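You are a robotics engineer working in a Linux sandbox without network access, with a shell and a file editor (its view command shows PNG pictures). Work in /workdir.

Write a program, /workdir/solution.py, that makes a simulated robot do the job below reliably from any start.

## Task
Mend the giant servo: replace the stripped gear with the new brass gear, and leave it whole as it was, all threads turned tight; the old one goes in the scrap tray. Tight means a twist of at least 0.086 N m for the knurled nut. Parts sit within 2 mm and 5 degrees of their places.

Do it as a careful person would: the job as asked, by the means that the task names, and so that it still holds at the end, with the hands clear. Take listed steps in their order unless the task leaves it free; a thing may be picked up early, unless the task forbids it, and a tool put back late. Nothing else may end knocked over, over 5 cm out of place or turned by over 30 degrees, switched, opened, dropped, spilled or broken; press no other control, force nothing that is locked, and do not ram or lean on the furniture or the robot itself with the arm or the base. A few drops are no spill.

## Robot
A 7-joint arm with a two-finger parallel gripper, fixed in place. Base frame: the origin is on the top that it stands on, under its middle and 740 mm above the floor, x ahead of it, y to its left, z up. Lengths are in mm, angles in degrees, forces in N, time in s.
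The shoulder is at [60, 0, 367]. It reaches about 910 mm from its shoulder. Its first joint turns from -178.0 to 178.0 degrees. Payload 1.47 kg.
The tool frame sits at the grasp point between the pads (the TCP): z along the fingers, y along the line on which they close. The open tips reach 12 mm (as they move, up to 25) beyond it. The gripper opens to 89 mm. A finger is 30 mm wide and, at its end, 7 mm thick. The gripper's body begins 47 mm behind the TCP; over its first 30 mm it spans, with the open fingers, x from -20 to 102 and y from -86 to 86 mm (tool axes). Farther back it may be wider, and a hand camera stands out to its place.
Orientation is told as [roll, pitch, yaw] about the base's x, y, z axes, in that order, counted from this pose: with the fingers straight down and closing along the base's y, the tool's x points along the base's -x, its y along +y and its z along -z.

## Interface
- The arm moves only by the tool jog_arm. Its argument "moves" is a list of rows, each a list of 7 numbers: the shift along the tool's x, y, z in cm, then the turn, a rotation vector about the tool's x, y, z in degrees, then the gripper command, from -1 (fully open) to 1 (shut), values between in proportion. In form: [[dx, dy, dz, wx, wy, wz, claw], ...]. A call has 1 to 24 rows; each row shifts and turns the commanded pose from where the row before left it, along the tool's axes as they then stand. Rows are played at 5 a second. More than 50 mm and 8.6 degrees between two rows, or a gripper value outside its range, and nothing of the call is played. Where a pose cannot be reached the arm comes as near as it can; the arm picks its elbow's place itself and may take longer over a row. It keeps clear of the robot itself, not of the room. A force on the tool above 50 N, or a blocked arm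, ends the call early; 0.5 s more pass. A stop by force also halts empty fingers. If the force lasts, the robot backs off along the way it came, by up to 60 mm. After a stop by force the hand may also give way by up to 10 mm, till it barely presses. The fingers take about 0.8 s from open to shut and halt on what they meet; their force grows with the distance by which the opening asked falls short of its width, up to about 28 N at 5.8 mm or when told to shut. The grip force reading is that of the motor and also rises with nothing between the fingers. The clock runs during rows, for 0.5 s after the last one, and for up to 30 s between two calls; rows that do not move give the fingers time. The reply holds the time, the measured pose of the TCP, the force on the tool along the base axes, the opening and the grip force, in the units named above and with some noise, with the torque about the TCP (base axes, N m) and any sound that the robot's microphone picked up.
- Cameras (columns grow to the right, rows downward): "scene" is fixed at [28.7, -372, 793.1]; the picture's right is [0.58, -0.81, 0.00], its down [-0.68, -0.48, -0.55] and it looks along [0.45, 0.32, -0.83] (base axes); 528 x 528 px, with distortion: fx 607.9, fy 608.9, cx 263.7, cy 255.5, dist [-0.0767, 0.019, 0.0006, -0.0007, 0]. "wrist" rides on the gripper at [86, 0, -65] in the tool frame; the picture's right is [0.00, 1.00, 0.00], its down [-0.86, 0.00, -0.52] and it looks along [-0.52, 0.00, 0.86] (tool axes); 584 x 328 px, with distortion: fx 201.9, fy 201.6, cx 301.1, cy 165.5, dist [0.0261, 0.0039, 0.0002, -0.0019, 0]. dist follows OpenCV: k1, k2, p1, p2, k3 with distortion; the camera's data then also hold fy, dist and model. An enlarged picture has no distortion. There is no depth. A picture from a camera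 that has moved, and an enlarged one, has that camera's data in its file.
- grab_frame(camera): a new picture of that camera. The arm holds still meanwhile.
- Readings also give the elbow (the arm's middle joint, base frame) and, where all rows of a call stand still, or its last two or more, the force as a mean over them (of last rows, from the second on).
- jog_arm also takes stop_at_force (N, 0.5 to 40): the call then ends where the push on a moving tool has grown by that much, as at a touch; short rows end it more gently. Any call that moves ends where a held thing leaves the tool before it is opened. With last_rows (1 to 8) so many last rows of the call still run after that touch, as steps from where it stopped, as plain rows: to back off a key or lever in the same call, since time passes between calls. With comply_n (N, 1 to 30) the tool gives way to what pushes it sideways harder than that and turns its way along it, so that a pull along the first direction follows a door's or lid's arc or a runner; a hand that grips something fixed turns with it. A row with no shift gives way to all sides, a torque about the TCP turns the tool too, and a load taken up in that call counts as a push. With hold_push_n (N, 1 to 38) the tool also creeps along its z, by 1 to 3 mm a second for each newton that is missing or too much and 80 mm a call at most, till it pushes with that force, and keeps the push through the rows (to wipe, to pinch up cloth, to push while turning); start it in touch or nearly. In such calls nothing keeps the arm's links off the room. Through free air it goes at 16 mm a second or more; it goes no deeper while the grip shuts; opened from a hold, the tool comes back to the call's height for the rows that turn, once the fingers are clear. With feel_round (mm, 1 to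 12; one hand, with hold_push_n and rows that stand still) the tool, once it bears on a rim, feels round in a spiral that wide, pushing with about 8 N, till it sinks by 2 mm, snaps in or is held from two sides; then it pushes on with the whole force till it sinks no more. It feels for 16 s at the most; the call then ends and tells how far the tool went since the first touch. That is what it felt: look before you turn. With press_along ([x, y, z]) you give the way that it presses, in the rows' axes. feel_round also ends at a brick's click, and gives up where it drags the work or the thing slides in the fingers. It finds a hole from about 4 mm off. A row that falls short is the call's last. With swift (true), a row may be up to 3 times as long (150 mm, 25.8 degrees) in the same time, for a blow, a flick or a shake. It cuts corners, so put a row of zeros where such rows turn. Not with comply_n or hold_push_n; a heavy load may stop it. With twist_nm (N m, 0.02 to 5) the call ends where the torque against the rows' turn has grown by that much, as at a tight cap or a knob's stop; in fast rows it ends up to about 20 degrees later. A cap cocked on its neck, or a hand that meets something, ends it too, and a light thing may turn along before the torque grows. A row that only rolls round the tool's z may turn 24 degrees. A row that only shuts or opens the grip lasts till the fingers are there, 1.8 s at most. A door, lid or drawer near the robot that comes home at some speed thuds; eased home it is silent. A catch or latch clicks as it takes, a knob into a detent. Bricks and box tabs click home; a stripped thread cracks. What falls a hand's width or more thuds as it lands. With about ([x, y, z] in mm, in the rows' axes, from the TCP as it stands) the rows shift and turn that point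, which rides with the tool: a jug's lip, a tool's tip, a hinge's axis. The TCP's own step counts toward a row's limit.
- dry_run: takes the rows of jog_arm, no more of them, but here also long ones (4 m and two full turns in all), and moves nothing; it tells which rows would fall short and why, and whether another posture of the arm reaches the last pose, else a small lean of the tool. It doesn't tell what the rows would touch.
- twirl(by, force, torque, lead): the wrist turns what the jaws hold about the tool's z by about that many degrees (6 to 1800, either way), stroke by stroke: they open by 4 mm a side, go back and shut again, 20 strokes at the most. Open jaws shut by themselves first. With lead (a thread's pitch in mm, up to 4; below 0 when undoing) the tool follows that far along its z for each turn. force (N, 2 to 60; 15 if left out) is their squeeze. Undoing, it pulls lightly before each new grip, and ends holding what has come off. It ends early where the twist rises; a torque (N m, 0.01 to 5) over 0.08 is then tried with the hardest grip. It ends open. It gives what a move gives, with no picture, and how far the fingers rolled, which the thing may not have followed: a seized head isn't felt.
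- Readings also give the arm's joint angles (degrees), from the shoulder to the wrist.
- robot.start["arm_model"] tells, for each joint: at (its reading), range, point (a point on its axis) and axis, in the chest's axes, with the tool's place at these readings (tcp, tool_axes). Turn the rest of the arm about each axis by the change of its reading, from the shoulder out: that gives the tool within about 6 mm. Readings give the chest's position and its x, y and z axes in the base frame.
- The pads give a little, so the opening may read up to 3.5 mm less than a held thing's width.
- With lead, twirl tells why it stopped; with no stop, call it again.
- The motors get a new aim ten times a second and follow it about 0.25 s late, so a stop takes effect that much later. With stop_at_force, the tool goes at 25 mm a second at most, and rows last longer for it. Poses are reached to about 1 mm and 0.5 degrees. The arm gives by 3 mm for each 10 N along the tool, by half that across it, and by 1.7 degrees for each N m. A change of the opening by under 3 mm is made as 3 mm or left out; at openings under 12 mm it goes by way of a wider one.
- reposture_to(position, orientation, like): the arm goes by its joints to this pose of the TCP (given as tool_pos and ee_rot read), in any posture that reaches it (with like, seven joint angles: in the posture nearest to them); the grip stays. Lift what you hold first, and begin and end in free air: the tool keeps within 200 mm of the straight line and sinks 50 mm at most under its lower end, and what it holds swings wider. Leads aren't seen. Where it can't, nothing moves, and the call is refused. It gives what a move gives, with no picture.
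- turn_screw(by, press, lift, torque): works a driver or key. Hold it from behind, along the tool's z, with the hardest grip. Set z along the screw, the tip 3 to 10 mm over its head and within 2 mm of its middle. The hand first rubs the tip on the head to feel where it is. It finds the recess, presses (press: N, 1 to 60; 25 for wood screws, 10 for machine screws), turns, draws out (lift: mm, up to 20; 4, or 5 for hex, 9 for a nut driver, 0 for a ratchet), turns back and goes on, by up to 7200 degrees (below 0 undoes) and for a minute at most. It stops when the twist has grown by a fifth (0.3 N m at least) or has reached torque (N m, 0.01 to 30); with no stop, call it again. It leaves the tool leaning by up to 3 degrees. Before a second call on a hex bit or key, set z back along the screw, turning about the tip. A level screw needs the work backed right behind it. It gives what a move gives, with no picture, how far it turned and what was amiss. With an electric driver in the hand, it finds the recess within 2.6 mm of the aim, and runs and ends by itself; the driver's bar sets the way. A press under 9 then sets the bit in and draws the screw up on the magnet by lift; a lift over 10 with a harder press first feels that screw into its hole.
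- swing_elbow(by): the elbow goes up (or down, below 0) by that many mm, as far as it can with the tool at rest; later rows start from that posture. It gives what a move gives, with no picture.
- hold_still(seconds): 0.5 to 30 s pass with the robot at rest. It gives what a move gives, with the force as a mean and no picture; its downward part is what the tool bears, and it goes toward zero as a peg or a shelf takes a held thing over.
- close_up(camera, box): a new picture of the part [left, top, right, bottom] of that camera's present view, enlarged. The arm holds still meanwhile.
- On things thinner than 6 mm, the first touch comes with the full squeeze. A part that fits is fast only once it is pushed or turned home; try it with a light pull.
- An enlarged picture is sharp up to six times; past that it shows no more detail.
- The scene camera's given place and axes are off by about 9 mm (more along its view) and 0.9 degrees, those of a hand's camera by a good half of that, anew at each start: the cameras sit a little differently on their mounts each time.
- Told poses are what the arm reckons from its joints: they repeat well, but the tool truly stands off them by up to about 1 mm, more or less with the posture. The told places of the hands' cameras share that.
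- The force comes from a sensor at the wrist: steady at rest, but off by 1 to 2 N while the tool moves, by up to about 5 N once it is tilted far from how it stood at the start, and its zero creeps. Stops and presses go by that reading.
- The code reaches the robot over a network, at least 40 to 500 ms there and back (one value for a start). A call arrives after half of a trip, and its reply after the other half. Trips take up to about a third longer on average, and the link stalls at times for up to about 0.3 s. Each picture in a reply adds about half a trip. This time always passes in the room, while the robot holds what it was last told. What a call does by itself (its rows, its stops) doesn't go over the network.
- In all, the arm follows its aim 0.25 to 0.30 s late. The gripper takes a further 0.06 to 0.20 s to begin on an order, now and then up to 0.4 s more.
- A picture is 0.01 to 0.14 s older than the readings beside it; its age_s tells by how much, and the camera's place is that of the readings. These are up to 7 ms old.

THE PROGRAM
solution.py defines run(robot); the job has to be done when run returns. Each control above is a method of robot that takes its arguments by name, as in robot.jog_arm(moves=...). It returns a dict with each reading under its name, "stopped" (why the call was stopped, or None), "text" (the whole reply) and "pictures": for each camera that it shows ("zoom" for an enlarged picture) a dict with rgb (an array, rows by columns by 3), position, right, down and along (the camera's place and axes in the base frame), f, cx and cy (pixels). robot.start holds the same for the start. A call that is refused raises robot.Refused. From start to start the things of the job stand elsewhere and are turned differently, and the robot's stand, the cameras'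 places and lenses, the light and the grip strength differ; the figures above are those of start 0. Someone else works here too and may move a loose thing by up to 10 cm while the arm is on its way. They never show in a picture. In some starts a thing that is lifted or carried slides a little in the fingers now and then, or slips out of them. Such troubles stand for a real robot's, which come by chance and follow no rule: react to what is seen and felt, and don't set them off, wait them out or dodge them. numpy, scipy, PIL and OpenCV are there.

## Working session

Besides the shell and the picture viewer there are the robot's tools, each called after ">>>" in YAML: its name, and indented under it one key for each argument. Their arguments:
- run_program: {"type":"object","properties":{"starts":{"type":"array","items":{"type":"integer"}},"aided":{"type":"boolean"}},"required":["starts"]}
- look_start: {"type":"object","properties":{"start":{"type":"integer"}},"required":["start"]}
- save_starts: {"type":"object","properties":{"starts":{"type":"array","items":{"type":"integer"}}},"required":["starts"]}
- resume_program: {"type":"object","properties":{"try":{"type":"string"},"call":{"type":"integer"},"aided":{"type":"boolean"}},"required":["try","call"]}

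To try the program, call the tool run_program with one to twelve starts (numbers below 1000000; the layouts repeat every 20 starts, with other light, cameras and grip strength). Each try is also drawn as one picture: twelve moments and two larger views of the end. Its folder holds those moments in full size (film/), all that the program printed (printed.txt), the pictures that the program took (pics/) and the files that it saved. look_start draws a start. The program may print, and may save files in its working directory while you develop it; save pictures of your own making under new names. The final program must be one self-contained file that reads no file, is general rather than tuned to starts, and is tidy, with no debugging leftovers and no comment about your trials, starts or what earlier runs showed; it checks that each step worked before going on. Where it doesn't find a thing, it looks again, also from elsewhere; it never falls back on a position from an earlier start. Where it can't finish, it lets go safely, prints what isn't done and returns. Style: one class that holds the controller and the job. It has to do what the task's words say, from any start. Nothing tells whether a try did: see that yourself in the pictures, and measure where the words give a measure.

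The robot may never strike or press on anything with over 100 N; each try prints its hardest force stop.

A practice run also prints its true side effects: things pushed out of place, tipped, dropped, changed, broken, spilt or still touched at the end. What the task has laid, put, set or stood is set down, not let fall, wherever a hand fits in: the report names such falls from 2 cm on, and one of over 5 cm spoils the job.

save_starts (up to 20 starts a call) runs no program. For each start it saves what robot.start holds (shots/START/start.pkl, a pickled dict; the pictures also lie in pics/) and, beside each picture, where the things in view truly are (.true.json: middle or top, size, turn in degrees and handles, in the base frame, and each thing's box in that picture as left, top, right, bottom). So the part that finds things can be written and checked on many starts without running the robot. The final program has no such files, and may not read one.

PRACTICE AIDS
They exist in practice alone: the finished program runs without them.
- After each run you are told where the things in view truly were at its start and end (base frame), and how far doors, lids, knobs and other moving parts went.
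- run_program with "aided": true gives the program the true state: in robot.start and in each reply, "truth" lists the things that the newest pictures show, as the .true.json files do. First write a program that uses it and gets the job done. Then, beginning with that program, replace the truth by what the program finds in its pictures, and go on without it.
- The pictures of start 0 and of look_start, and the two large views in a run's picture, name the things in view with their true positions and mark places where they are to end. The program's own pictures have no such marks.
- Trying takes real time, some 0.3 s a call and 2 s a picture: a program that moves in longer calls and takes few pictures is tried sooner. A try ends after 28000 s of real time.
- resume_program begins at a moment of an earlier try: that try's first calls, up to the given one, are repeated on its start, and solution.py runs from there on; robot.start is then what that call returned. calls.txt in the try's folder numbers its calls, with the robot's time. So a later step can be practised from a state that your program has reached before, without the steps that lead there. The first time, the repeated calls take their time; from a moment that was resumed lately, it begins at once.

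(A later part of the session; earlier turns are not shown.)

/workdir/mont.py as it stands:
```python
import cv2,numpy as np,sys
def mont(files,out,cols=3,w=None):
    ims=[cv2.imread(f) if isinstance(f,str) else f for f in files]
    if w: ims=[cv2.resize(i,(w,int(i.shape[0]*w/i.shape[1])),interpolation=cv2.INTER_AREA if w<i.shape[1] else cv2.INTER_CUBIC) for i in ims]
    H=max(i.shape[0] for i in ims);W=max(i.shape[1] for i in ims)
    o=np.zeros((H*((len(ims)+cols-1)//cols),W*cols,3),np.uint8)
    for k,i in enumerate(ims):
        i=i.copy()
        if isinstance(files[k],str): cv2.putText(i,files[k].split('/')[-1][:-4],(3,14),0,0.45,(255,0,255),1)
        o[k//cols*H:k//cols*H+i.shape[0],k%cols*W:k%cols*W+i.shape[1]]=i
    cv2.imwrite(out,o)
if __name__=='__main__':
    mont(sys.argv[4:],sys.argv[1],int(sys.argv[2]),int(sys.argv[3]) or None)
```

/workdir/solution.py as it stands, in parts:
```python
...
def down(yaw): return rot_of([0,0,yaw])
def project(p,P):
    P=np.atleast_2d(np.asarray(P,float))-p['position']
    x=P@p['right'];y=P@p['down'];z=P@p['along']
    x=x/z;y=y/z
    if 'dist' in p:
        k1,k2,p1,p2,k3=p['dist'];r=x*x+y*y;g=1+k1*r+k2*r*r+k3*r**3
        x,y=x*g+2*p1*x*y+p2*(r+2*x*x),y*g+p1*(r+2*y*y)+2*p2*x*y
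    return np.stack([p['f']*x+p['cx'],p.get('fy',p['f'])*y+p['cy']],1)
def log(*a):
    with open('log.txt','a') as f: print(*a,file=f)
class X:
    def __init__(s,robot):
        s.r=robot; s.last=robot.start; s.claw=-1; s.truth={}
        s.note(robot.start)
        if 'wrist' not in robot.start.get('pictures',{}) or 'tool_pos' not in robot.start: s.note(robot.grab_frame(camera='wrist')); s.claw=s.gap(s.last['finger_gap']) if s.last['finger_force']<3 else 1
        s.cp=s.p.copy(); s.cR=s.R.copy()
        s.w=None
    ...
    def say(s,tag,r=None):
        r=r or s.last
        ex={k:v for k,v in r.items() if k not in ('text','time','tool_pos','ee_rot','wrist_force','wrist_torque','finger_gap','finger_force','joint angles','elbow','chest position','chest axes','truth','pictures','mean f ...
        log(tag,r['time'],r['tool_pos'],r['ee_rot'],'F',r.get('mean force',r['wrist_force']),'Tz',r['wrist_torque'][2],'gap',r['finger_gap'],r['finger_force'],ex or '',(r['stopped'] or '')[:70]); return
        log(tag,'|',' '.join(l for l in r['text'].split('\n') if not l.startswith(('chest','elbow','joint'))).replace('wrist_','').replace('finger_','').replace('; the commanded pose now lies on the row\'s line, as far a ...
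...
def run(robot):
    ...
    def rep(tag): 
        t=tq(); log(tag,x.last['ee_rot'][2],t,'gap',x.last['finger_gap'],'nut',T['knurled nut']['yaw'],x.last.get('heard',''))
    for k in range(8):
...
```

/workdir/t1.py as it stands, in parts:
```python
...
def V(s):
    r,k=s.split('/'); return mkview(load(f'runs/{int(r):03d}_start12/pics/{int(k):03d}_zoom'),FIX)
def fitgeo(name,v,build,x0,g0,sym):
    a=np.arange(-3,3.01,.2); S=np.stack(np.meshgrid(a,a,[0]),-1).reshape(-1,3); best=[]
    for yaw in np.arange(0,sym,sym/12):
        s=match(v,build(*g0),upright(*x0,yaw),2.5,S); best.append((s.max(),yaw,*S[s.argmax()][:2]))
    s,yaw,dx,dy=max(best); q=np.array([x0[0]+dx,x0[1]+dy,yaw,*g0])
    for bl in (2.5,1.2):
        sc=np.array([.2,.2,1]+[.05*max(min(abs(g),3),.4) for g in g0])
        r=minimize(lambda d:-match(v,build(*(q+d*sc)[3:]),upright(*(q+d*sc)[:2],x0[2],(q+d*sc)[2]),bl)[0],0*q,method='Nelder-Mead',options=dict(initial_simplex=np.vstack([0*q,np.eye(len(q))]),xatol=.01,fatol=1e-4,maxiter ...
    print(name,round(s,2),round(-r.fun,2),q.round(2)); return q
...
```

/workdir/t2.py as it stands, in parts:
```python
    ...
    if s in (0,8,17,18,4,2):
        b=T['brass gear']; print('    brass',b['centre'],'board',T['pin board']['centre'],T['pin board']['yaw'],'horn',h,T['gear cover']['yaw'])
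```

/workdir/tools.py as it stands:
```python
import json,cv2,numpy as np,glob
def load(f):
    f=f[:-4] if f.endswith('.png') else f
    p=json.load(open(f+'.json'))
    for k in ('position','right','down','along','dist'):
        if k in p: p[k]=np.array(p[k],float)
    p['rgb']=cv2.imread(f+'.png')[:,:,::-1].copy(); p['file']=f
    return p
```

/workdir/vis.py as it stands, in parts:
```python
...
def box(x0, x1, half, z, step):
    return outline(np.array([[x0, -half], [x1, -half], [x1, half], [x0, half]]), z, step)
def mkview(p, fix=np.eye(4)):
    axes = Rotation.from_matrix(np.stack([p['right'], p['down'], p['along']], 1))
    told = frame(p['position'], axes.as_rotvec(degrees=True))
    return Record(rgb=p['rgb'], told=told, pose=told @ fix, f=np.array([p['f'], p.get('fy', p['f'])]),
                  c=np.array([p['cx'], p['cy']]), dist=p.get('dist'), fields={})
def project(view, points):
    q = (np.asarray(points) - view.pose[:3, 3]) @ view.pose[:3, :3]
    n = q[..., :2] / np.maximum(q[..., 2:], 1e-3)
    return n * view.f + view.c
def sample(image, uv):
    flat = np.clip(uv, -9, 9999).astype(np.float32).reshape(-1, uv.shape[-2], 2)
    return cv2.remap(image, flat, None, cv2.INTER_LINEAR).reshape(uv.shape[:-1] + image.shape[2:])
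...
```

```bash
cd /workdir; cat > t3.py <<'E'
from t1 import *
np.set_printoptions(suppress=True)
import pickle
from mont import mont
for s in ('4/2','4/8','4/10','4/11','8/71','8/93','8/91'):
    v=V(s); print(s,v.pose[:3,3].round(),v.f)
    try: fitgeo('plate',v,lambda a,b,w:box(a,b,w,5.7,2),(463.2,-202.7,0),(-46,78,32),1)
    except Exception as e: print(e)
# rectified top views of the servo and the robot's stand
def top(v,c,half,z,res):
    a=np.arange(-half,half,res); X,Y=np.meshgrid(c[0]+a,c[1]-a); return sample(v.rgb,project(v,np.dstack([X,Y,0*X+z])))[:,:,::-1].copy()
ims=[]
for f,c,h,z in (('runs/004_start12/pics/005_wrist',(480,-202),80,6),('runs/008_start12/pics/093_zoom',(480,-202),80,6),('shots/1/pics/000_scene',(0,0),300,100),('shots/8/pics/000_scene',(0,0),300,100),('shots/4/pics/000_scene',(0,0),300,100),('shots/13/pics/000_scene',(0,0),300,100),('shots/17/pics/000_scene',(0,0),300,100),('shots/2/pics/000_wrist',(0,0),300,100)):
    v=mkview(load(f),FIX if 'runs' in f else np.eye(4)); im=top(v,c,h,z,h/240); im=(255*(im/255.)**.7).astype(np.uint8)
    for k in range(0,480,40): cv2.line(im,(k,0),(k,480),(0,255,0),1) if k==240 else cv2.line(im,(k,236),(k,244),(0,255,0),1); cv2.line(im,(236,k),(244,k),(0,255,0),1)
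    ims.append(im)
mont(ims,'my/a.png',4)
E
python3 t3.py
```

```text
4/2 [ 383. -199.  235.] [705.9 705.9]
plate 0.06 0.27 [ 464.17 -205.36    0.46  -46.32   79.22   34.78]
4/8 [ 460. -283.  186.] [664.2 664.2]
plate 0.19 0.14 [ 465.5  -202.12    0.72  -45.47   78.01   32.21]
4/10 [ 460. -343.  186.] [556. 556.]
plate 0.23 0.46 [ 459.75 -187.21    0.96  -44.67   74.03   30.09]
4/11 [ 460. -343.  186.] [1384.3 1384.3]
plate 0.0 0.0 [ 460.2  -205.7     0.92  -46.     78.     32.  ]
8/71 [ 470. -323.  175.] [680.2 680.2]
plate 0.16 0.13 [ 460.46 -200.09   -0.35  -45.77   77.68   31.61]
8/93 [ 477. -334.  175.] [792.7 792.7]
plate 0.21 0.26 [ 460.92 -206.27    0.35  -45.82   78.54   30.58]
8/91 [ 477. -284.  196.] [754.5 754.5]
plate 0.22 0.18 [ 465.75 -201.11    0.49  -45.23   78.01   32.38]
```

View /workdir/my/a.png

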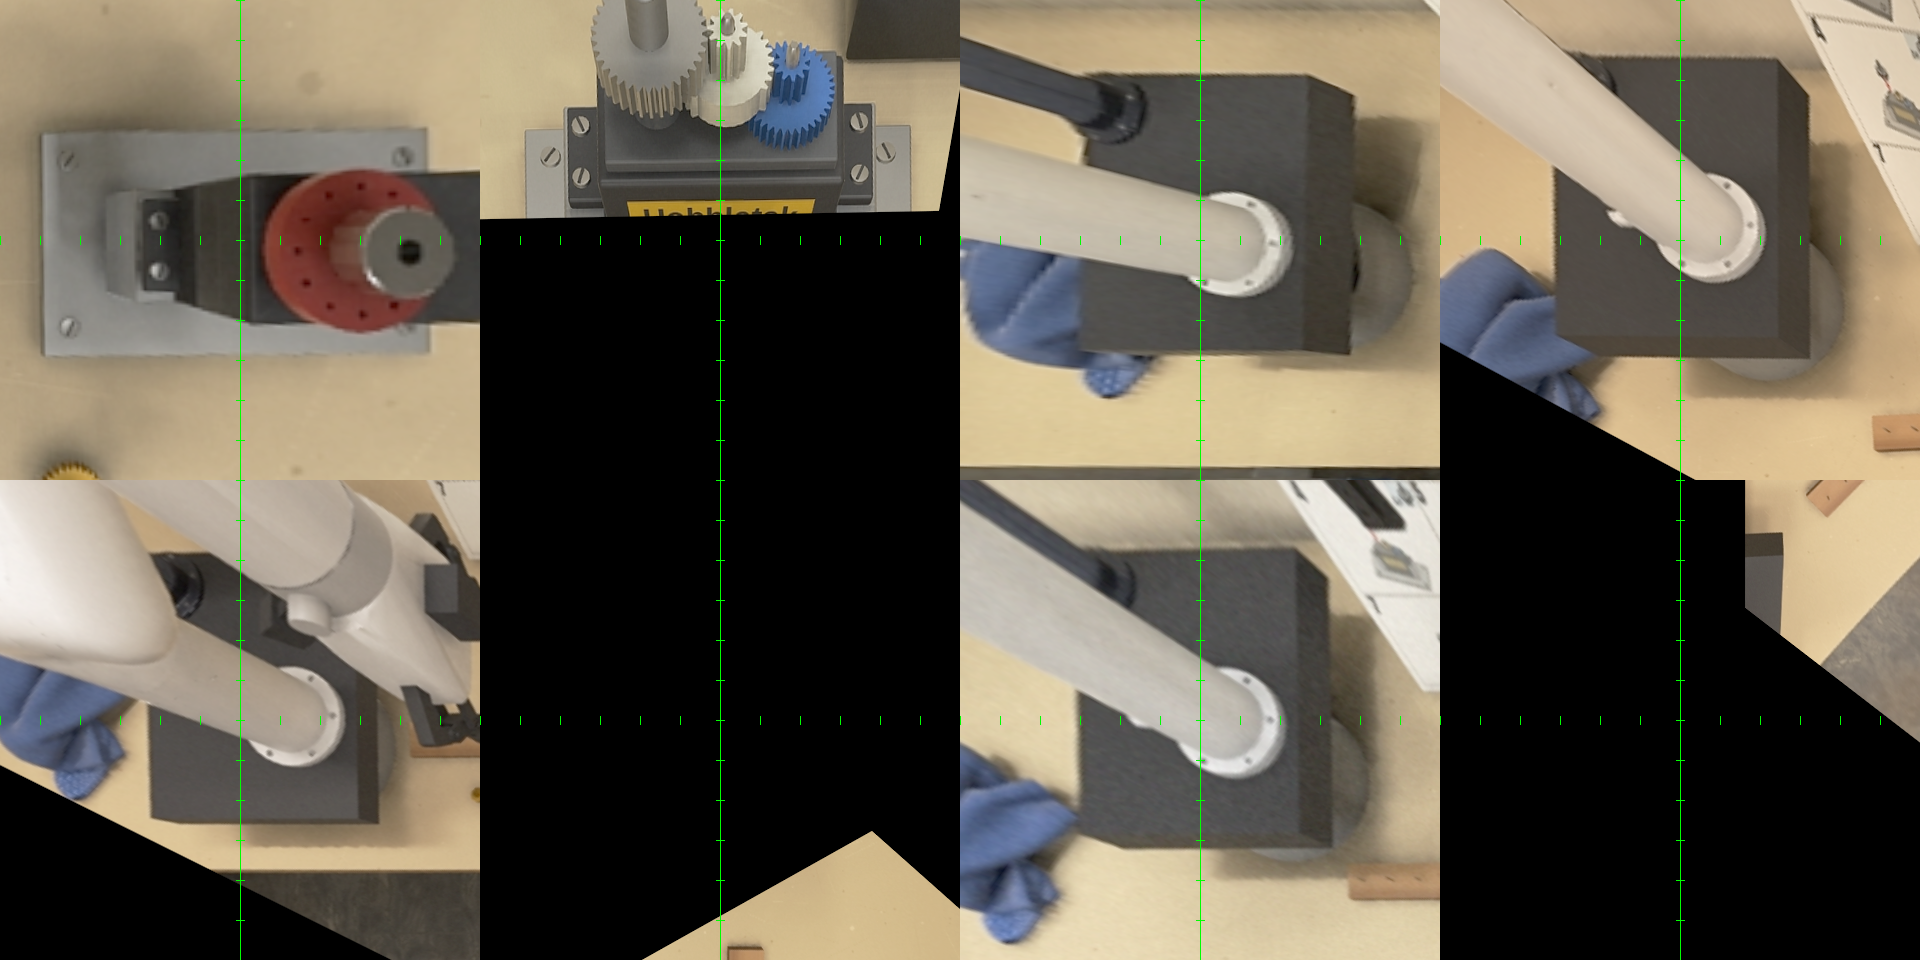

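```bash
cd /workdir; cat > main.py <<'E'
"""Mend the giant servo: open it, swap the stripped gear for the brass one, and close it again.

Lengths are in mm and angles in degrees. A pose is a 4 x 4 matrix in the base frame. A part's
own frame lies in its underside, on its bore. The servo's frame lies on the table under the
threaded post, with x toward the motor gear.
"""
from types import SimpleNamespace as Record

import cv2
import numpy as np
from numpy.linalg import inv, norm
from scipy.optimize import least_squares, minimize
from scipy.spatial.transform import Rotation

CRUISE = 140.0      # tool height at which a held part clears the servo
HIGH = 300.0        # tool height at which the fingers clear all that stands on the table
JAW_TRAVEL = 89.0
FINGER_REACH = 25.0
WRIST_RANGE = 165.0
PITCH = 0.7
TIGHT = 0.086       # N m
TRIES = 6


# ---------------------------------------------------------------------------------- geometry

def frame(place=(0, 0, 0), turn=(0, 0, 0)):
    pose = np.eye(4)
    pose[:3, :3] = Rotation.from_rotvec(np.array(turn, float), degrees=True).as_matrix()
    pose[:3, 3] = place
    return pose


def upright(x, y, z, yaw=0.0):
    return frame((x, y, z), (0, 0, yaw))


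def hand_at(x, y, z, yaw):
    """The tool with its fingers straight down."""
    return upright(x, y, z, yaw) @ np.diag([-1.0, 1.0, -1.0, 1.0])


def raised(pose, by):
    return frame((0, 0, by)) @ pose


def apply(pose, points):
    return np.asarray(points) @ pose[:3, :3].T + pose[:3, 3]


def turn_of(pose):
    return Rotation.from_matrix(pose[:3, :3]).as_rotvec(degrees=True)


def yaw_of(pose):
    return np.degrees(np.arctan2(-pose[0, 1], pose[1, 1]))


def tilt_of(pose):
    return np.degrees(np.arccos(min(1.0, abs(pose[2, 2]))))


def wrap(angle, period=360.0):
    return (angle + period / 2) % period - period / 2


def polar(radius, angle):
    return np.stack([radius * np.cos(np.radians(angle)), radius * np.sin(np.radians(angle))], -1)


def grid(xs, ys, zs):
    return np.stack(np.meshgrid(xs, ys, zs), -1).reshape(-1, 3).astype(float)


def spread(reach, step):
    return np.arange(-np.ceil(reach / step), np.ceil(reach / step) + 1) * step


# ------------------------------------------------------------------------------------ shapes
# A shape is a set of edge elements, each a pair of points close together on an edge.

def outline(corners, z, step):
    corners = np.vstack([corners, corners[:1]])
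    run = np.concatenate([[0], np.cumsum(norm(np.diff(corners, axis=0), axis=1))])
    count = max(4, round(run[-1] / step))
    at = (np.arange(count)[:, None] + [0.45, 0.55]) * run[-1] / count
    return np.dstack([np.interp(at, run, corners[:, 0]), np.interp(at, run, corners[:, 1]), np.full_like(at, z)])


def ring(radius, z, step, centre=(0, 0)):
    return outline(polar(radius, np.arange(0, 360, 2)) + centre, z, step)


def oblong(back, front, side, z, step):
    return outline(np.array([[back, -side], [front, -side], [front, side], [back, side]]), z, step)


def teeth(count, radius, z, slope):
    """The flanks of a gear's teeth, one tooth on the x axis."""
    angles = (np.arange(count)[:, None, None] + np.outer([-1, 1], [0.26 + slope / 10, 0.26 - slope / 10]))
    flanks = polar(np.array([radius - 0.07, radius + 0.07]), angles * 360 / count).reshape(-1, 2, 2)
    return np.dstack([flanks, np.full(flanks.shape[:2], z)])


HORN_HOLES = polar(12.42, np.arange(0, 360, 30))
IDLER_EDGES = np.vstack([ring(1.65, 16, 0.3), teeth(10, 3.55, 16, 0.13), teeth(10, 3.55, 16, 0.13),
                         upright(0, 0, 0)[0, 0] * teeth(30, 10.15, 10, 0.1)])


def new_part(name, edges, period, radius, height, width, grip, seat, entry, grain=0.3):
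    """period: turn after which it looks the same; width: between the jaws; grip: tool height over its
    underside; seat: its place in the servo's frame; entry: height over that where its bore is first guided;
    grain: coarseness of the search for it."""
    return Record(name=name, edges=edges, period=period, radius=radius, height=height, width=width,
                  grip=grip, seat=seat, entry=entry, grain=grain)


NUT = new_part('knurled nut', np.vstack([ring(7.6, 11, 0.8), ring(2.32, 11, 0.3)]),
               0, 8, 11, 15.3, 27, (0, 0, 82), 8)
HORN = new_part('horn', np.vstack([ring(15.87, 8, 1.5)] + [ring(0.77, 8, 0.8, hole) for hole in HORN_HOLES]),
                30, 16, 8, 31.9, 26, (0, 0, 74), 16)
COVER = new_part('gear cover', np.vstack([oblong(-15.2, 48.2, 16.15, 25.5, 2), ring(8.9, 27, 3), ring(4.55, 27, 2)]),
                 360, 36, 27, 33.0, 35, (0, 0, 46), 22, 0.7)
OUTPUT = new_part('output gear', np.vstack([ring(2.2, 31, 0.5), ring(3.35, 30.7, 0.7), teeth(34, 12.14, 16, 0.1)]),
                  360 / 34, 13, 31, 24.1, 34, (0, 0, 49), 41)
STRIPPED = new_part('stripped gear', IDLER_EDGES, 36, 11, 16, 20.3, 30.5, (16.6, 0, 49), 19)
BRASS = new_part('brass gear', IDLER_EDGES, 36, 11, 16, 20.3, 30.5, (16.6, 0, 49), 19)
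HOUSING = Record(edges=np.vstack([oblong(-15.2, 48.2, 16.15, 71.5, 2), oblong(-48, 80, 37.5, 5.7, 4)]),
                 period=360, radius=50, height=72, grain=1.0)


# ------------------------------------------------------------------------------------ vision

def new_view(picture, correction):
    axes = Rotation.from_matrix(np.stack([picture['right'], picture['down'], picture['along']], 1))
    told = frame(picture['position'], axes.as_rotvec(degrees=True))
    return Record(light=np.log(picture['rgb'].astype(np.float32) + 12), told=told, pose=told @ correction,
                  focal=np.array([picture['f'], picture.get('fy', picture['f'])]),
                  centre=np.array([picture['cx'], picture['cy']]), lens=picture.get('dist'), fields={})


def project(view, points):
    local = (np.asarray(points) - view.pose[:3, 3]) @ view.pose[:3, :3]
    flat = local[..., :2] / np.maximum(local[..., 2:], 1e-3)
    if view.lens is not None:
        k1, k2, p1, p2 = view.lens[:4]
        square = np.minimum((flat ** 2).sum(-1, keepdims=True), 4.0)
        flat = flat * (1 + k1 * square + k2 * square ** 2 + 2 * (flat @ [p2, p1])[..., None]) + square * [p2, p1]
    return flat * view.focal + view.centre


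def on_level(view, pixels, z):
    """Where the rays through these pixels meet the height z."""
    flat = (np.asarray(pixels, float) - view.centre) / view.focal
    if view.lens is not None:
        flat = cv2.undistortPoints(flat.reshape(-1, 1, 2), np.eye(3), np.array(view.lens, float)).reshape(flat.shape)
    rays = np.concatenate([flat, np.ones_like(flat[..., :1])], -1) @ view.pose[:3, :3].T
    return view.pose[:3, 3] + rays * (z - view.pose[2, 3]) / rays[..., 2:]


def scale_at(view, point):
    """Pixels to the mm."""
    return view.focal[0] / max(1.0, (point - view.pose[:3, 3]) @ view.pose[:3, 2])


def sample(image, pixels):
    rows = np.clip(pixels, -9, 9999).astype(np.float32).reshape(-1, pixels.shape[-2], 2)
    values = [cv2.remap(image, rows[k:k + 30000], None, cv2.INTER_LINEAR) for k in range(0, len(rows), 30000)]
    return np.concatenate(values).reshape(pixels.shape[:-1] + image.shape[2:])


def tint(light):
    """Red and blue against green, which shade leaves nearly alone."""
    return light[..., ::2] - light[..., 1:2]


def edge_field(view, blur):
    """Thin edges as vectors at twice their direction, so that dark on light counts like light on dark."""
    if 0 not in view.fields:
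        smooth = cv2.GaussianBlur(view.light, (0, 0), 1.0)
        slope = cv2.Sobel(smooth, -1, 1, 0) + 1j * cv2.Sobel(smooth, -1, 0, 1)
        slope = np.take_along_axis(slope, abs(slope).argmax(2)[..., None], 2)[..., 0]
        noise = max(2.5 * np.median(abs(slope)), 0.05)
        thin = cv2.Canny((1000 * slope.real).astype(np.int16), (1000 * slope.imag).astype(np.int16),
                         1000 * noise, 1500 * noise, L2gradient=True) > 0
        field = thin * np.minimum(1, abs(slope) / (3 * noise)) * np.exp(2j * np.angle(slope))
        view.fields[0] = np.dstack([field.real, field.imag]).astype(np.float32)
    if blur not in view.fields:
        view.fields[blur] = cv2.GaussianBlur(view.fields[0], (0, 0), blur) * np.float32(blur * np.sqrt(2 * np.pi))
    return view.fields[blur]


def match(view, edges, pose, blur, shifts=((0.0, 0.0, 0.0),)):
    """The share of the edges that a view shows, for each shift of the pose."""
    ends = apply(pose, edges)
    along = np.diff(project(view, ends), axis=1)[:, 0]
    twice = 2 * np.arctan2(along[:, 0], -along[:, 1])
    seen = sample(edge_field(view, blur), project(view, ends.mean(1) + np.asarray(shifts)[:, None]))
    return (seen[..., 0] @ np.cos(twice) + seen[..., 1] @ np.sin(twice)) / len(edges)


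def refine(views, shape, pose, free):
    """The best pose near this one, and its match. free: the shifts (0 to 2) and turns (3 to 5) allowed."""
    steps = np.eye(6)[list(free)] * np.repeat([0.25, 15 / shape.radius], 3)

    def moved(amounts):
        change = amounts @ steps
        return frame(change[:3]) @ pose @ frame(turn=change[3:])

    amounts = np.zeros(len(free))
    for blur in (2.5, 1.3):
        best = minimize(lambda a: -sum(match(view, shape.edges, moved(a), blur)[0] for view in views), amounts,
                        method='Nelder-Mead', options={'initial_simplex': amounts + np.eye(len(free) + 1, len(free), -1),
                                                       'xatol': 0.03, 'fatol': 0.001})
        amounts = best.x
    return moved(amounts), -best.fun / len(views)


def locate(view, shape, guess, reach, lifts=(0.0,), swing=180.0):
    """Search a view for a shape: within reach of a guess, at these lifts and turned by up to swing."""
    scale = scale_at(view, apply(guess, (0, 0, shape.height)))
    blur = max(1.3, round(shape.grain * scale, 1))
    step = 1.4 * blur / scale
    shifts = grid(spread(reach, step), spread(reach, step), lifts)
    found = []
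    for turn in spread(min(swing, shape.period / 2), np.degrees(1.3 * step / shape.radius)):
        turned = guess @ upright(0, 0, 0, turn)
        scores = match(view, shape.edges, turned, blur, shifts)
        found.append((scores.max(), frame(shifts[scores.argmax()]) @ turned))
    found.sort(key=lambda entry: -entry[0])
    free = (0, 1, 5) if shape.period else (0, 1)
    return max((refine([view], shape, pose, free) for _, pose in found[:3]), key=lambda entry: entry[1])


def red_spots(view):
    """Red things of the horn's size, each with how much its surroundings look like a wooden top."""
    red, blue = np.moveaxis(tint(view.light), 2, 0)
    mask = cv2.morphologyEx(((red > 0.55) & (blue > -0.35)).astype(np.uint8), cv2.MORPH_CLOSE, np.ones((3, 3)))
    _, _, boxes, centres = cv2.connectedComponentsWithStats(mask)
    around = np.c_[polar(np.repeat([50, 70, 90], 36), np.arange(108) * 10), np.full(108, -40)]
    spots = []
    for box, centre in zip(boxes[1:], centres[1:]):
        place = on_level(view, centre, 80)
        if 18 < max(box[2:4]) / scale_at(view, place) < 60 and 200 < norm(place[:2]) < 850:
            spots.append((np.median(sample(red - blue, project(view, place + around))), place))
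    return spots


def hand_points(gap):
    """Points on the underside of the fingers and of the gripper's body, in the tool's frame."""
    fingers = np.vstack([grid(np.linspace(-17, 17, 5), np.outer([-1, 1], gap / 2 + np.linspace(0, 9 + 0.8 * up, 3)).ravel(),
                              [FINGER_REACH - up]) for up in (0, 12, 24, 40)])
    return fingers, grid(np.linspace(-28, 110, 11), np.linspace(-94, 94, 13), [-45])


# --------------------------------------------------------------------------------------- job

class ServoMender:
    """Drives the arm and the wrist camera through the repair."""

    def __init__(self, robot):
        self.robot = robot
        self.claw = -1.0
        self.sounds = ''
        self.take(robot.start)
        self.correction = np.eye(4)
        self.camera = new_view(robot.start['pictures']['wrist'], self.correction)
        self.mount = inv(self.tool) @ self.camera.told
        self.servo = None       # the servo's frame
        self.survey = []        # wide views from high up
        self.table_tint = None
        self.poses = {}         # where each part was last seen
        self.held = None        # pose of the held part in the tool's frame

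    # ------------------------------------------------------------------------------- motion

    def take(self, reply):
        """Keep the readings of a reply."""
        self.reply = reply
        turn = Rotation.from_euler('xyz', reply['ee_rot'], degrees=True).as_rotvec(degrees=True)
        self.tool = frame(reply['tool_pos'], turn) @ hand_at(0, 0, 0, 0)
        self.sounds += str(reply.get('heard', ''))

    def jog(self, rows, **options):
        """Play rows of a shift (mm) and a turn; false if the arm stopped early."""
        moves = [[float(v) for v in (*np.divide(row[:3], 10), *row[3:], self.claw)] for row in rows]
        for first in range(0, len(moves), 24):
            self.take(self.robot.jog_arm(moves=moves[first:first + 24], **options))
            if self.reply['stopped']:
                return False
        return True

    def set_jaws(self, gap):
        self.claw = float(np.clip(1 - 2 * gap / JAW_TRAVEL, -1, 1))

    def grip(self, gap):
        self.set_jaws(gap)
        self.jog([np.zeros(6)])

    def wrist_angle(self):
        return self.reply['joint angles'][6]

    def move(self, goal, step=40.0, **options):
        """Go straight to a pose, rolling whichever way the wrist allows; false if stopped."""
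        start, change = self.tool, inv(self.tool) @ goal
        swing = wrap(np.degrees(np.arctan2(goal[1, 3], goal[0, 3]) - np.arctan2(start[1, 3], start[0, 3])))
        roll = yaw_of(change)
        if abs(self.wrist_angle() + swing + roll) > 180:
            roll -= 360 * np.sign(self.wrist_angle() + swing + roll)
        lean = turn_of(upright(0, 0, 0, -roll) @ change)
        count = int(max(norm(change[:3, 3]) / step, (abs(roll) + norm(lean)) / 8.4)) + 1
        way = [frame(share * change[:3, 3], (0, 0, share * roll)) @ frame(turn=share * lean)
               for share in np.linspace(0, 1, count + 1)]
        steps = [inv(before) @ after for before, after in zip(way, way[1:])]
        return self.jog([(*row[:3, 3], *turn_of(row)) for row in steps], **options)

    def rise_to(self, height, step=30.0, **options):
        return self.move(raised(self.tool, height - self.tool[2, 3]), step, **options)

    def travel(self, goal):
        """Go to a pose by way of a safe height."""
        level = max(CRUISE, goal[2, 3])
        if self.tool[2, 3] < CRUISE - 5:
            self.rise_to(CRUISE)
        self.move(raised(goal, level - goal[2, 3]))
        if goal[2, 3] < level:
            self.move(goal, 25)

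    def roll(self, angle, sink=0.0, step=23.0, **options):
        """Turn about the tool's own axis while sinking along it; false if stopped."""
        count = int(abs(angle) / step) + 1
        return self.jog([(0, 0, sink / count, 0, 0, angle / count)] * count, **options)

    # ------------------------------------------------------------------------------ looking

    def wide(self):
        return new_view(self.robot.grab_frame(camera='wrist')['pictures']['wrist'], self.correction)

    def zoom(self, point, half):
        """An enlarged wrist view that shows at least half (mm) on all sides of a point."""
        self.camera.pose = self.tool @ self.mount @ self.correction
        size = np.array(self.camera.light.shape[1::-1], float)
        box = size * np.clip(half * scale_at(self.camera, point) / size[1], 1 / 12, 0.49)
        middle = np.clip(project(self.camera, point), box, size - box)
        reply = self.robot.close_up(camera='wrist', box=[float(v) for v in (*(middle - box), *(middle + box))])
        return new_view(reply['pictures']['zoom'], self.correction)

    def horn_guesses(self):
        """Places where the horn may be, the likeliest first; then more, from other viewpoints."""
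        views = [new_view(self.robot.start['pictures'][name], np.eye(4)) for name in ('scene', 'wrist')]
        for azimuth in (0, 50, -50, -100, 100, None):
            spots = sorted((spot for view in views for spot in red_spots(view)), key=lambda spot: -spot[0])
            yield from (place for _, place in spots[:3])
            if azimuth is not None:
                self.travel(hand_at(*polar(430, azimuth), HIGH + 80, azimuth + 180))
                views = [new_view(self.robot.grab_frame(camera='scene')['pictures']['scene'], np.eye(4)), self.wide()]

    def find_servo(self):
        """Find the horn, then the way that the servo's housing lies under it."""
        for x, y, _ in self.horn_guesses():
            facing = np.degrees(np.arctan2(y, x)) + 180
            self.travel(hand_at(x, y, HIGH, facing + np.clip(wrap(yaw_of(self.tool) - facing), -150, 150)))
            view = self.zoom(np.array([x, y, 82]), 40)
            horn, score = locate(view, HORN, upright(x, y, 74), 30, (-6, 0, 6))
            note('horn', horn, score)  # DEV
            if score < 0.4:
                continue
            horn, _ = refine([view], HORN, horn, (0, 1, 2, 5))
            self.calibrate([(view, horn, 0.6)])
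            x, y = self.poses[HORN.name][:2, 3]
            self.servo, score = locate(self.zoom(np.array([x, y, 40]), 85), HOUSING, upright(x, y, 0), 3)
            note('housing', self.servo, score)  # DEV
            if score > 0.25:
                return view, horn
        raise RuntimeError('the servo was not found')

    def calibrate(self, sightings):
        """Fit the camera's true mounting and the horn's place to sightings: (view, horn as seen, its doubt)."""
        holes = np.c_[HORN_HOLES, np.full(12, HORN.height)]
        pixels = [project(view, apply(horn, holes)) for view, horn, _ in sightings]

        def errors(values):
            model = apply(upright(*values[6:8], HORN.seat[2], values[8]), holes)
            terms = [values[:3] / 5, values[3:6] / 0.8]
            for (view, _, doubt), seen in zip(sightings, pixels):
                trial = Record(**{**vars(view), 'pose': view.told @ frame(values[:3], values[3:6])})
                off = (on_level(trial, seen, model[0, 2]) - model)[:, :2]
                terms += [off.mean(0) / doubt, (off - off.mean(0)).ravel() * 2 / doubt]
            return np.concatenate(terms)

        last = sightings[-1][1]
        values = least_squares(errors, [0] * 6 + [*last[:2, 3], yaw_of(last)]).x
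        note('calib', values, norm(errors(values)))  # DEV
        self.correction = frame(values[:3], values[3:6])
        self.poses[HORN.name] = upright(*values[6:8], HORN.seat[2], values[8])

    def work_yaw(self):
        """The hand's yaw at the servo: jaws across the housing, wrist near the middle of its range."""
        outward = self.servo[:2, 0] @ self.servo[:2, 3] > 0
        return yaw_of(self.servo) + 180 * outward

    def get_bearings(self):
        """Find the servo, survey the table round it and calibrate the camera on the horn's holes."""
        sightings = [(*self.find_servo(), 0.6)]
        for share in (0, 0.5, 1):
            self.roll(share * wrap(yaw_of(self.tool) - self.work_yaw()))
            self.survey.append(self.wide())
        for height, roll, doubt in ((175, 0, 0.3), (122, 0, 0.1), (122, 100, 0.1), (122, -200, 0.1), (122, 100, 0.1)):
            horn = self.poses[HORN.name]
            if roll:
                self.roll(roll)
            else:
                self.move(hand_at(*horn[:2, 3], height, self.work_yaw()), 30)
            view = self.zoom(apply(horn, (0, 0, 8)), 24)
            seen, score = locate(view, HORN, horn, 7, (-6, -3, 0, 3, 6), 4)
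            note('sight', seen, score)  # DEV
            if score > 0.4:
                sightings.append((view, refine([view], HORN, seen, range(6))[0], doubt))
                self.calibrate(sightings)
        if len(sightings) < 5:
            raise RuntimeError('the horn could not be measured')
        for view in self.survey:
            view.pose = view.told @ self.correction
        post = self.poses[HORN.name][:2, 3]
        self.servo = upright(*post, 0, yaw_of(self.servo))
        self.move(hand_at(*post, 175, self.work_yaw()))
        self.servo, score = refine([self.zoom(apply(self.servo, (16, 0, 50)), 70)], HOUSING, self.servo, (5,))
        note('servo', self.servo, score)  # DEV
E
cat > dev.py <<'E'


import time as _time
_T0 = _time.time()
def _fmt(a):
    if isinstance(a, np.ndarray) and a.shape == (4, 4):
        return '[%.2f %.2f %.2f | %.1f t%.1f]' % (*a[:3, 3], yaw_of(a), tilt_of(a))
    if isinstance(a, np.ndarray):
        return str(np.round(a, 2).tolist())
    if isinstance(a, (float, np.floating)):
        return '%.3f' % a
    return str(a)
def note(*a):
    with open('log.txt', 'a') as f:
        print(*map(_fmt, a), file=f)
class Spy:
    def __init__(s, r):
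        s._r = r; s.start = r.start; s.Refused = r.Refused; s.n = 0; s.truth = {}; s.see(r.start)
    def see(s, r):
        for t in r.get('truth') or []:
            if 'centre' in t:
                k = (t['centre'], t['yaw'], t['tilt'])
                if s.truth.get(t['name'], {}).get('k') != k:
                    note('        T', t['name'], *k)
                s.truth[t['name']] = dict(t, k=k)
    def __getattr__(s, name):
        def call(**kw):
            r = getattr(s._r, name)(**kw); s.n += 1
            if 'tool_pos' in r and name not in ('grab_frame',):
                ex = {k: v for k, v in r.items() if k in ('heard', 'the tool went since the first touch', 'fingers rolled')}
                o = {k: v for k, v in kw.items() if k != 'moves'}
                note('    #%d' % s.n, r['time'], name[:3], len(kw.get('moves', ())), o or '', r['tool_pos'], r['ee_rot'], 'F', r.get('mean force', r['wrist_force']), 'Tz', r['wrist_torque'][2],
                     'gap', r['finger_gap'], r['finger_force'], 'J7', r['joint angles'][6], ex or '', (r['stopped'] or '')[:110], 'SHORT' if 'short' in r['text'] else '')
            else:
                note('    #%d' % s.n, name, kw.get('camera', ''), 'real %.0f' % (_time.time() - _T0), r['text'][:300] if name == 'dry_run' else '')
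            s.see(r)
            return r
        return call
E
cat > x1.py <<'E'

def run(robot):
    spy = Spy(robot); m = ServoMender(spy); note('wall', _time.time())
    m.get_bearings()
    if 'brass gear' in spy.truth:
        c = np.array(spy.truth['brass gear']['centre'])
        yaw = m.work_yaw() if norm(c[:2]) > 330 else np.degrees(np.arctan2(c[1], c[0])) + 180
        m.set_jaws(33)
        m.travel(hand_at(c[0], c[1], CRUISE, yaw)); m.wide()
        v = m.zoom(c, 28); p, s = locate(v, BRASS, upright(c[0], c[1], c[2] - 8), 15); note('brass', p, s)
        if norm(c[:2] - m.servo[:2, 3]) > 100 and c[2] < 10:
            m.move(hand_at(*p[:2, 3], c[2] + 8 + 35, yaw), 25)
            v2 = m.zoom(c, 18); p2, s = locate(v2, BRASS, p, 3); note('brass', p2, s); note('both', *refine([v, v2], BRASS, p2, (0, 1, 2, 5)))
            m.rise_to(CRUISE)
    note('wall', _time.time())
E
cat > build.sh <<'E'
# build.sh [driver]  -> solution.py with dev logging;  build.sh final -> clean file
if [ "$1" = final ]; then grep -v '# DEV$' main.py > solution.py; else cat main.py dev.py ${1:-xrun.py} > solution.py; fi
python3 -m py_compile solution.py
E
bash build.sh x1.py
```

```text
(no output)
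```

>>> run_program:
  starts: [0,2,16,17]
  aided: true

```text
start 0: the program ran to its end; ended at 34 s after 24 calls; force stops 0; side effects: none; picture: runs/018_start0/film.png
truly, at the start (base frame, mm): brass gear middle [246.0, -122.0, 16.0], turned 138.0 degrees; round servo horn middle [414.0, -52.0, 78.0], turned 0.0 degrees; gear cover middle [430.0, -52.0, 60.0], turned 0.0 degrees; knurled nut middle [414.0, -52.0, 87.0], turned 0.0 degrees; scrap tray top [325.0, 40.0, 4.0], turned 178.0 degrees; pin board middle [241.0, -141.0, 9.0], turned -29.0 degrees; scrap tray middle [325.0, 40.0, 13.0], turned 178.0 degrees
truly, at the end (base frame, mm): brass gear middle [246.0, -122.0, 16.0], turned 138.0 degrees; round servo horn middle [414.0, -52.0, 78.0], turned 0.0 degrees; gear cover middle [430.0, -52.0, 60.0], turned 0.0 degrees; knurled nut middle [414.0, -52.0, 87.0], turned 0.0 degrees; scrap tray top [325.0, 40.0, 4.0], turned 178.0 degrees; pin board middle [241.0, -141.0, 9.0], turned -29.0 degrees; scrap tray middle [325.0, 40.0, 13.0], turned 178.0 degrees; leaflet middle [427.0, 229.0, 133.0], turned 6.0 degrees

start 2: the program ran to its end; ended at 35 s after 27 calls; force stops 0; side effects: none; picture: runs/018_start2/film.png
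truly, at the start (base frame, mm): brass gear middle [235.0, 342.0, 8.0], turned 104.0 degrees; round servo horn middle [400.0, 397.0, 78.0], turned 45.0 degrees; gear cover middle [412.0, 409.0, 60.0], turned 45.0 degrees; knurled nut middle [400.0, 397.0, 87.0], turned 45.0 degrees; scrap tray top [369.0, 502.0, 4.0], turned 62.0 degrees; leaflet middle [196.0, 646.0, 133.0], turned 61.0 degrees; scrap tray middle [369.0, 502.0, 13.0], turned 62.0 degrees; pin board middle [256.0, 267.0, 9.0], turned 45.0 degrees
truly, at the end (base frame, mm): brass gear middle [235.0, 342.0, 8.0], turned 104.0 degrees; round servo horn middle [400.0, 397.0, 78.0], turned 45.0 degrees; gear cover middle [412.0, 409.0, 60.0], turned 45.0 degrees; knurled nut middle [400.0, 397.0, 87.0], turned 45.0 degrees; scrap tray top [369.0, 502.0, 4.0], turned 62.0 degrees; pin board middle [256.0, 267.0, 9.0], turned 45.0 degrees; scrap tray middle [369.0, 502.0, 13.0], turned 62.0 degrees; leaflet middle [196.0, 646.0, 133.0], turned 61.0 degrees

start 16: the program ran to its end; ended at 43 s after 28 calls; force stops 0; side effects: none; picture: runs/018_start16/film.png
truly, at the start (base frame, mm): brass gear middle [457.0, -111.0, 8.0], turned -84.0 degrees; round servo horn middle [414.0, -202.0, 78.0], turned 0.0 degrees; gear cover middle [430.0, -202.0, 60.0], turned 0.0 degrees; knurled nut middle [414.0, -202.0, 87.0], turned 0.0 degrees; scrap tray top [430.0, -2.0, 4.0], turned 0.0 degrees; leaflet middle [518.0, 159.0, 133.0], turned 1.0 degrees; scrap tray middle [430.0, -2.0, 13.0], turned 0.0 degrees; pin board middle [220.0, -192.0, 9.0], turned 0.0 degrees; small battery light middle [730.0, -182.0, 50.0], turned 98.0 degrees
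truly, at the end (base frame, mm): brass gear middle [457.0, -111.0, 8.0], turned -84.0 degrees; round servo horn middle [414.0, -202.0, 78.0], turned 0.0 degrees; gear cover middle [430.0, -202.0, 60.0], turned 0.0 degrees; knurled nut middle [414.0, -202.0, 87.0], turned 0.0 degrees; scrap tray top [430.0, -2.0, 4.0], turned 0.0 degrees; scrap tray middle [430.0, -2.0, 13.0], turned 0.0 degrees; leaflet middle [518.0, 159.0, 133.0], turned 1.0 degrees; pin board middle [220.0, -192.0, 9.0], turned 0.0 degrees; small battery light middle [730.0, -182.0, 50.0], turned 98.0 degrees

start 17: the program ran to its end; ended at 38 s after 25 calls; force stops 0; side effects: none; picture: runs/018_start17/film.png
truly, at the start (base frame, mm): brass gear middle [401.0, -116.0, 14.0], turned 150.0 degrees; round servo horn middle [364.0, -152.0, 78.0], turned 0.0 degrees; gear cover middle [380.0, -152.0, 60.0], turned 0.0 degrees; knurled nut middle [364.0, -152.0, 87.0], turned 0.0 degrees; scrap tray top [380.0, 48.0, 4.0], turned 0.0 degrees; leaflet middle [406.0, 217.0, 133.0], turned -2.0 degrees; scrap tray middle [380.0, 48.0, 13.0], turned 0.0 degrees; small battery light middle [680.0, -132.0, 50.0], turned 98.0 degrees
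truly, at the end (base frame, mm): brass gear middle [401.0, -116.0, 14.0], turned 150.0 degrees; round servo horn middle [364.0, -152.0, 78.0], turned 0.0 degrees; gear cover middle [380.0, -152.0, 60.0], turned 0.0 degrees; knurled nut middle [364.0, -152.0, 87.0], turned 0.0 degrees; scrap tray top [380.0, 48.0, 4.0], turned 0.0 degrees; scrap tray middle [380.0, 48.0, 13.0], turned 0.0 degrees; pin board middle [170.0, -142.0, 9.0], turned 0.0 degrees; small battery light middle [680.0, -132.0, 50.0], turned 98.0 degrees; leaflet middle [406.0, 217.0, 133.0], turned -2.0 degrees
```

```bash
cd /workdir; for d in $(ls -d runs/* | tail -4); do echo == $d; grep -v '^    #' $d/log.txt | grep -v 'T leaflet\|T small\|T gear cover\|T knurled' | cut -c1-200; grep '^    #' $d/log.txt | tail -2 | cut -c1-100; done
```

```text
== runs/018_start0
        T brass gear [246.0, -122.0, 16.0] 138.000 0
        T round servo horn [414.0, -52.0, 78.0] 0.000 0
        T pin board [241.0, -141.0, 9.0] -29.000 0
        T scrap tray [325.0, 40.0, 13.0] 178.000 0
wall 1798233154.189
horn [408.91 -50.73 80.00 | -0.0 t0.0] 0.785
calib [0.0, -2.34, 3.86, 0.23, -0.0, -0.0, 408.21, -51.04, -0.01] 1.014
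housing [407.31 -51.39 0.00 | -0.2 t0.0] 0.923
sight [415.79 -56.52 68.00 | -0.0 t0.0] 0.232
sight [416.20 -55.90 71.00 | -0.8 t0.0] 0.404
calib [-1.89, 0.31, 5.2, -0.09, -0.46, -0.2, 414.32, -53.26, -0.02] 1.544
sight [413.21 -53.41 74.00 | 0.1 t0.0] 0.735
calib [-2.58, 0.83, 5.37, -0.08, -0.31, -0.04, 413.71, -52.89, -0.13] 3.311
sight [413.89 -53.13 74.00 | -0.2 t0.0] 0.737
calib [-2.43, 0.82, 5.39, -0.05, -0.38, -0.04, 413.79, -52.97, -0.17] 4.211
sight [413.76 -52.99 74.00 | -0.1 t0.0] 0.779
calib [-2.41, 0.73, 5.37, -0.09, -0.39, -0.06, 413.79, -52.98, -0.15] 4.652
servo [413.79 -52.98 0.00 | 0.1 t0.0] 0.636
brass [246.31 -123.09 8.00 | -13.3 t0.0] 0.682
wall 1798233207.483
    #23 grab_frame wrist real 52 
    #24 close_up wrist real 53 
== runs/018_start16
        T brass gear [457.0, -111.0, 8.0] -84.000 0
        T round servo horn [414.0, -202.0, 78.0] 0.000 0
        T scrap tray [430.0, -2.0, 13.0] 0.000 0
        T pin board [220.0, -192.0, 9.0] 0.000 0
wall 1798233153.827
horn [413.91 -202.93 80.00 | -0.4 t0.0] 0.671
calib [-0.01, -3.78, 6.3, 0.39, -0.01, -0.0, 411.39, -203.13, -0.42] 1.655
housing [411.59 -203.53 0.00 | -0.4 t0.0] 0.853
sight [416.83 -203.00 74.00 | -0.5 t0.0] 0.763
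calib [0.05, -2.47, 7.1, 0.12, -0.03, -0.02, 414.38, -203.01, -0.45] 1.771
sight [415.12 -203.57 74.00 | -0.4 t0.0] 0.665
calib [-0.81, -1.23, 6.46, 0.37, 0.12, 0.2, 414.14, -202.92, -0.64] 2.735
sight [413.28 -203.32 74.00 | -0.6 t0.0] 0.728
calib [-1.17, -0.67, 6.59, 0.41, 0.2, 0.2, 413.57, -202.78, -0.59] 3.767
sight [413.76 -202.64 74.00 | -0.7 t0.0] 0.758
calib [-1.37, -0.6, 6.65, 0.43, 0.25, 0.15, 413.62, -202.72, -0.57] 4.468
sight [413.57 -202.65 74.00 | -0.6 t0.0] 0.723
calib [-1.36, -0.7, 6.65, 0.39, 0.25, 0.14, 413.61, -202.71, -0.55] 4.731
servo [413.61 -202.71 0.00 | -0.2 t0.0] 0.598
brass [456.49 -111.43 0.00 | -7.5 t0.0] 0.724
brass [457.47 -111.23 0.00 | -7.5 t0.0] 0.638
both [455.66 -111.34 -2.06 | -7.5 t0.0] 0.543
wall 1798233212.457
    #27 close_up wrist real 58 
    #28 42.900 jog 3  [456.0, -112.6, 140.5] [-0.1, 0.4, 179.7] F [0.3, 0.1, -0.2] Tz 0.010 gap 33.1
== runs/018_start17
        T brass gear [401.0, -116.0, 14.0] 150.000 0
        T round servo horn [364.0, -152.0, 78.0] 0.000 0
        T scrap tray [380.0, 48.0, 13.0] 0.000 0
wall 1798233153.829
        T pin board [170.0, -142.0, 9.0] 0.000 0
horn [365.16 -148.40 80.00 | -0.0 t0.0] 0.687
calib [-0.01, -2.76, 4.57, 0.29, -0.05, -0.03, 363.86, -148.76, -0.07] 1.208
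housing [363.72 -149.00 0.00 | -0.3 t0.0] 0.750
sight [363.34 -156.28 74.00 | -0.2 t0.0] 0.650
calib [-3.04, -2.78, 2.87, 0.32, -0.24, -0.01, 363.63, -152.71, -0.23] 1.609
sight [364.01 -153.03 74.00 | -0.3 t0.0] 0.638
calib [-4.19, -3.58, 2.21, 0.05, 0.03, -0.05, 364.08, -152.5, -0.24] 3.230
sight [363.76 -153.06 74.00 | -0.1 t0.0] 0.710
calib [-4.37, -3.25, 2.34, 0.05, 0.14, -0.19, 363.7, -152.65, -0.06] 3.780
sight [363.69 -152.07 74.00 | 0.0 t0.0] 0.694
calib [-4.68, -3.09, 2.48, 0.04, 0.21, -0.35, 363.65, -152.45, 0.16] 5.220
sight [363.62 -152.58 74.00 | 0.1 t0.0] 0.704
calib [-4.71, -3.12, 2.5, 0.03, 0.22, -0.36, 363.65, -152.47, 0.19] 5.363
servo [363.65 -152.47 0.00 | 0.2 t0.0] 0.552
brass [400.21 -117.11 6.00 | -0.7 t0.0] 0.610
wall 1798233209.650
    #24 grab_frame wrist real 55 
    #25 close_up wrist real 55 
== runs/018_start2
        T brass gear [235.0, 342.0, 8.0] 104.000 0
        T round servo horn [400.0, 397.0, 78.0] 45.000 0
        T scrap tray [369.0, 502.0, 13.0] 62.000 0
        T pin board [256.0, 267.0, 9.0] 45.000 0
wall 1798233153.834
horn [396.18 398.65 80.00 | 14.6 t0.0] 0.697
calib [-0.01, -1.7, 2.83, 0.15, -0.01, -0.0, 396.12, 398.66, 14.64] 0.734
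housing [395.03 398.21 0.00 | 44.8 t0.0] 1.021
sight [401.55 399.34 74.00 | 14.7 t0.0] 0.753
calib [-0.47, -1.34, 3.31, -0.4, -0.03, 0.0, 399.54, 398.07, 14.76] 1.348
sight [399.92 398.51 74.00 | 14.7 t0.0] 0.622
calib [-0.65, -0.84, 2.19, -0.35, 0.02, -0.05, 399.44, 398.07, 14.8] 2.747
sight [400.07 397.40 74.00 | 14.8 t0.0] 0.661
calib [-0.32, 0.1, 2.69, -0.1, 0.02, -0.26, 399.48, 397.58, 14.97] 7.458
sight [398.80 397.20 74.00 | 14.9 t0.0] 0.732
calib [-0.31, 0.03, 2.78, -0.2, 0.07, -0.52, 399.27, 397.4, 15.2] 9.317
sight [399.44 397.29 74.00 | 15.3 t0.0] 0.756
calib [-0.35, 0.02, 2.8, -0.2, 0.07, -0.51, 399.3, 397.38, 15.22] 9.535
servo [399.30 397.38 0.00 | 45.5 t0.0] 0.603
brass [233.90 342.05 0.00 | 13.0 t0.0] 0.702
brass [234.25 342.34 0.00 | 13.1 t0.0] 0.542
both [233.64 341.75 -0.99 | 13.1 t0.0] 0.587
wall 1798233207.307
    #26 close_up wrist real 53 
    #27 34.600 jog 3  [233.9, 341.0, 140.8] [0.1, 0.0, -134.3] F [0.0, -0.3, -0.1] Tz -0.010 gap 33.
```

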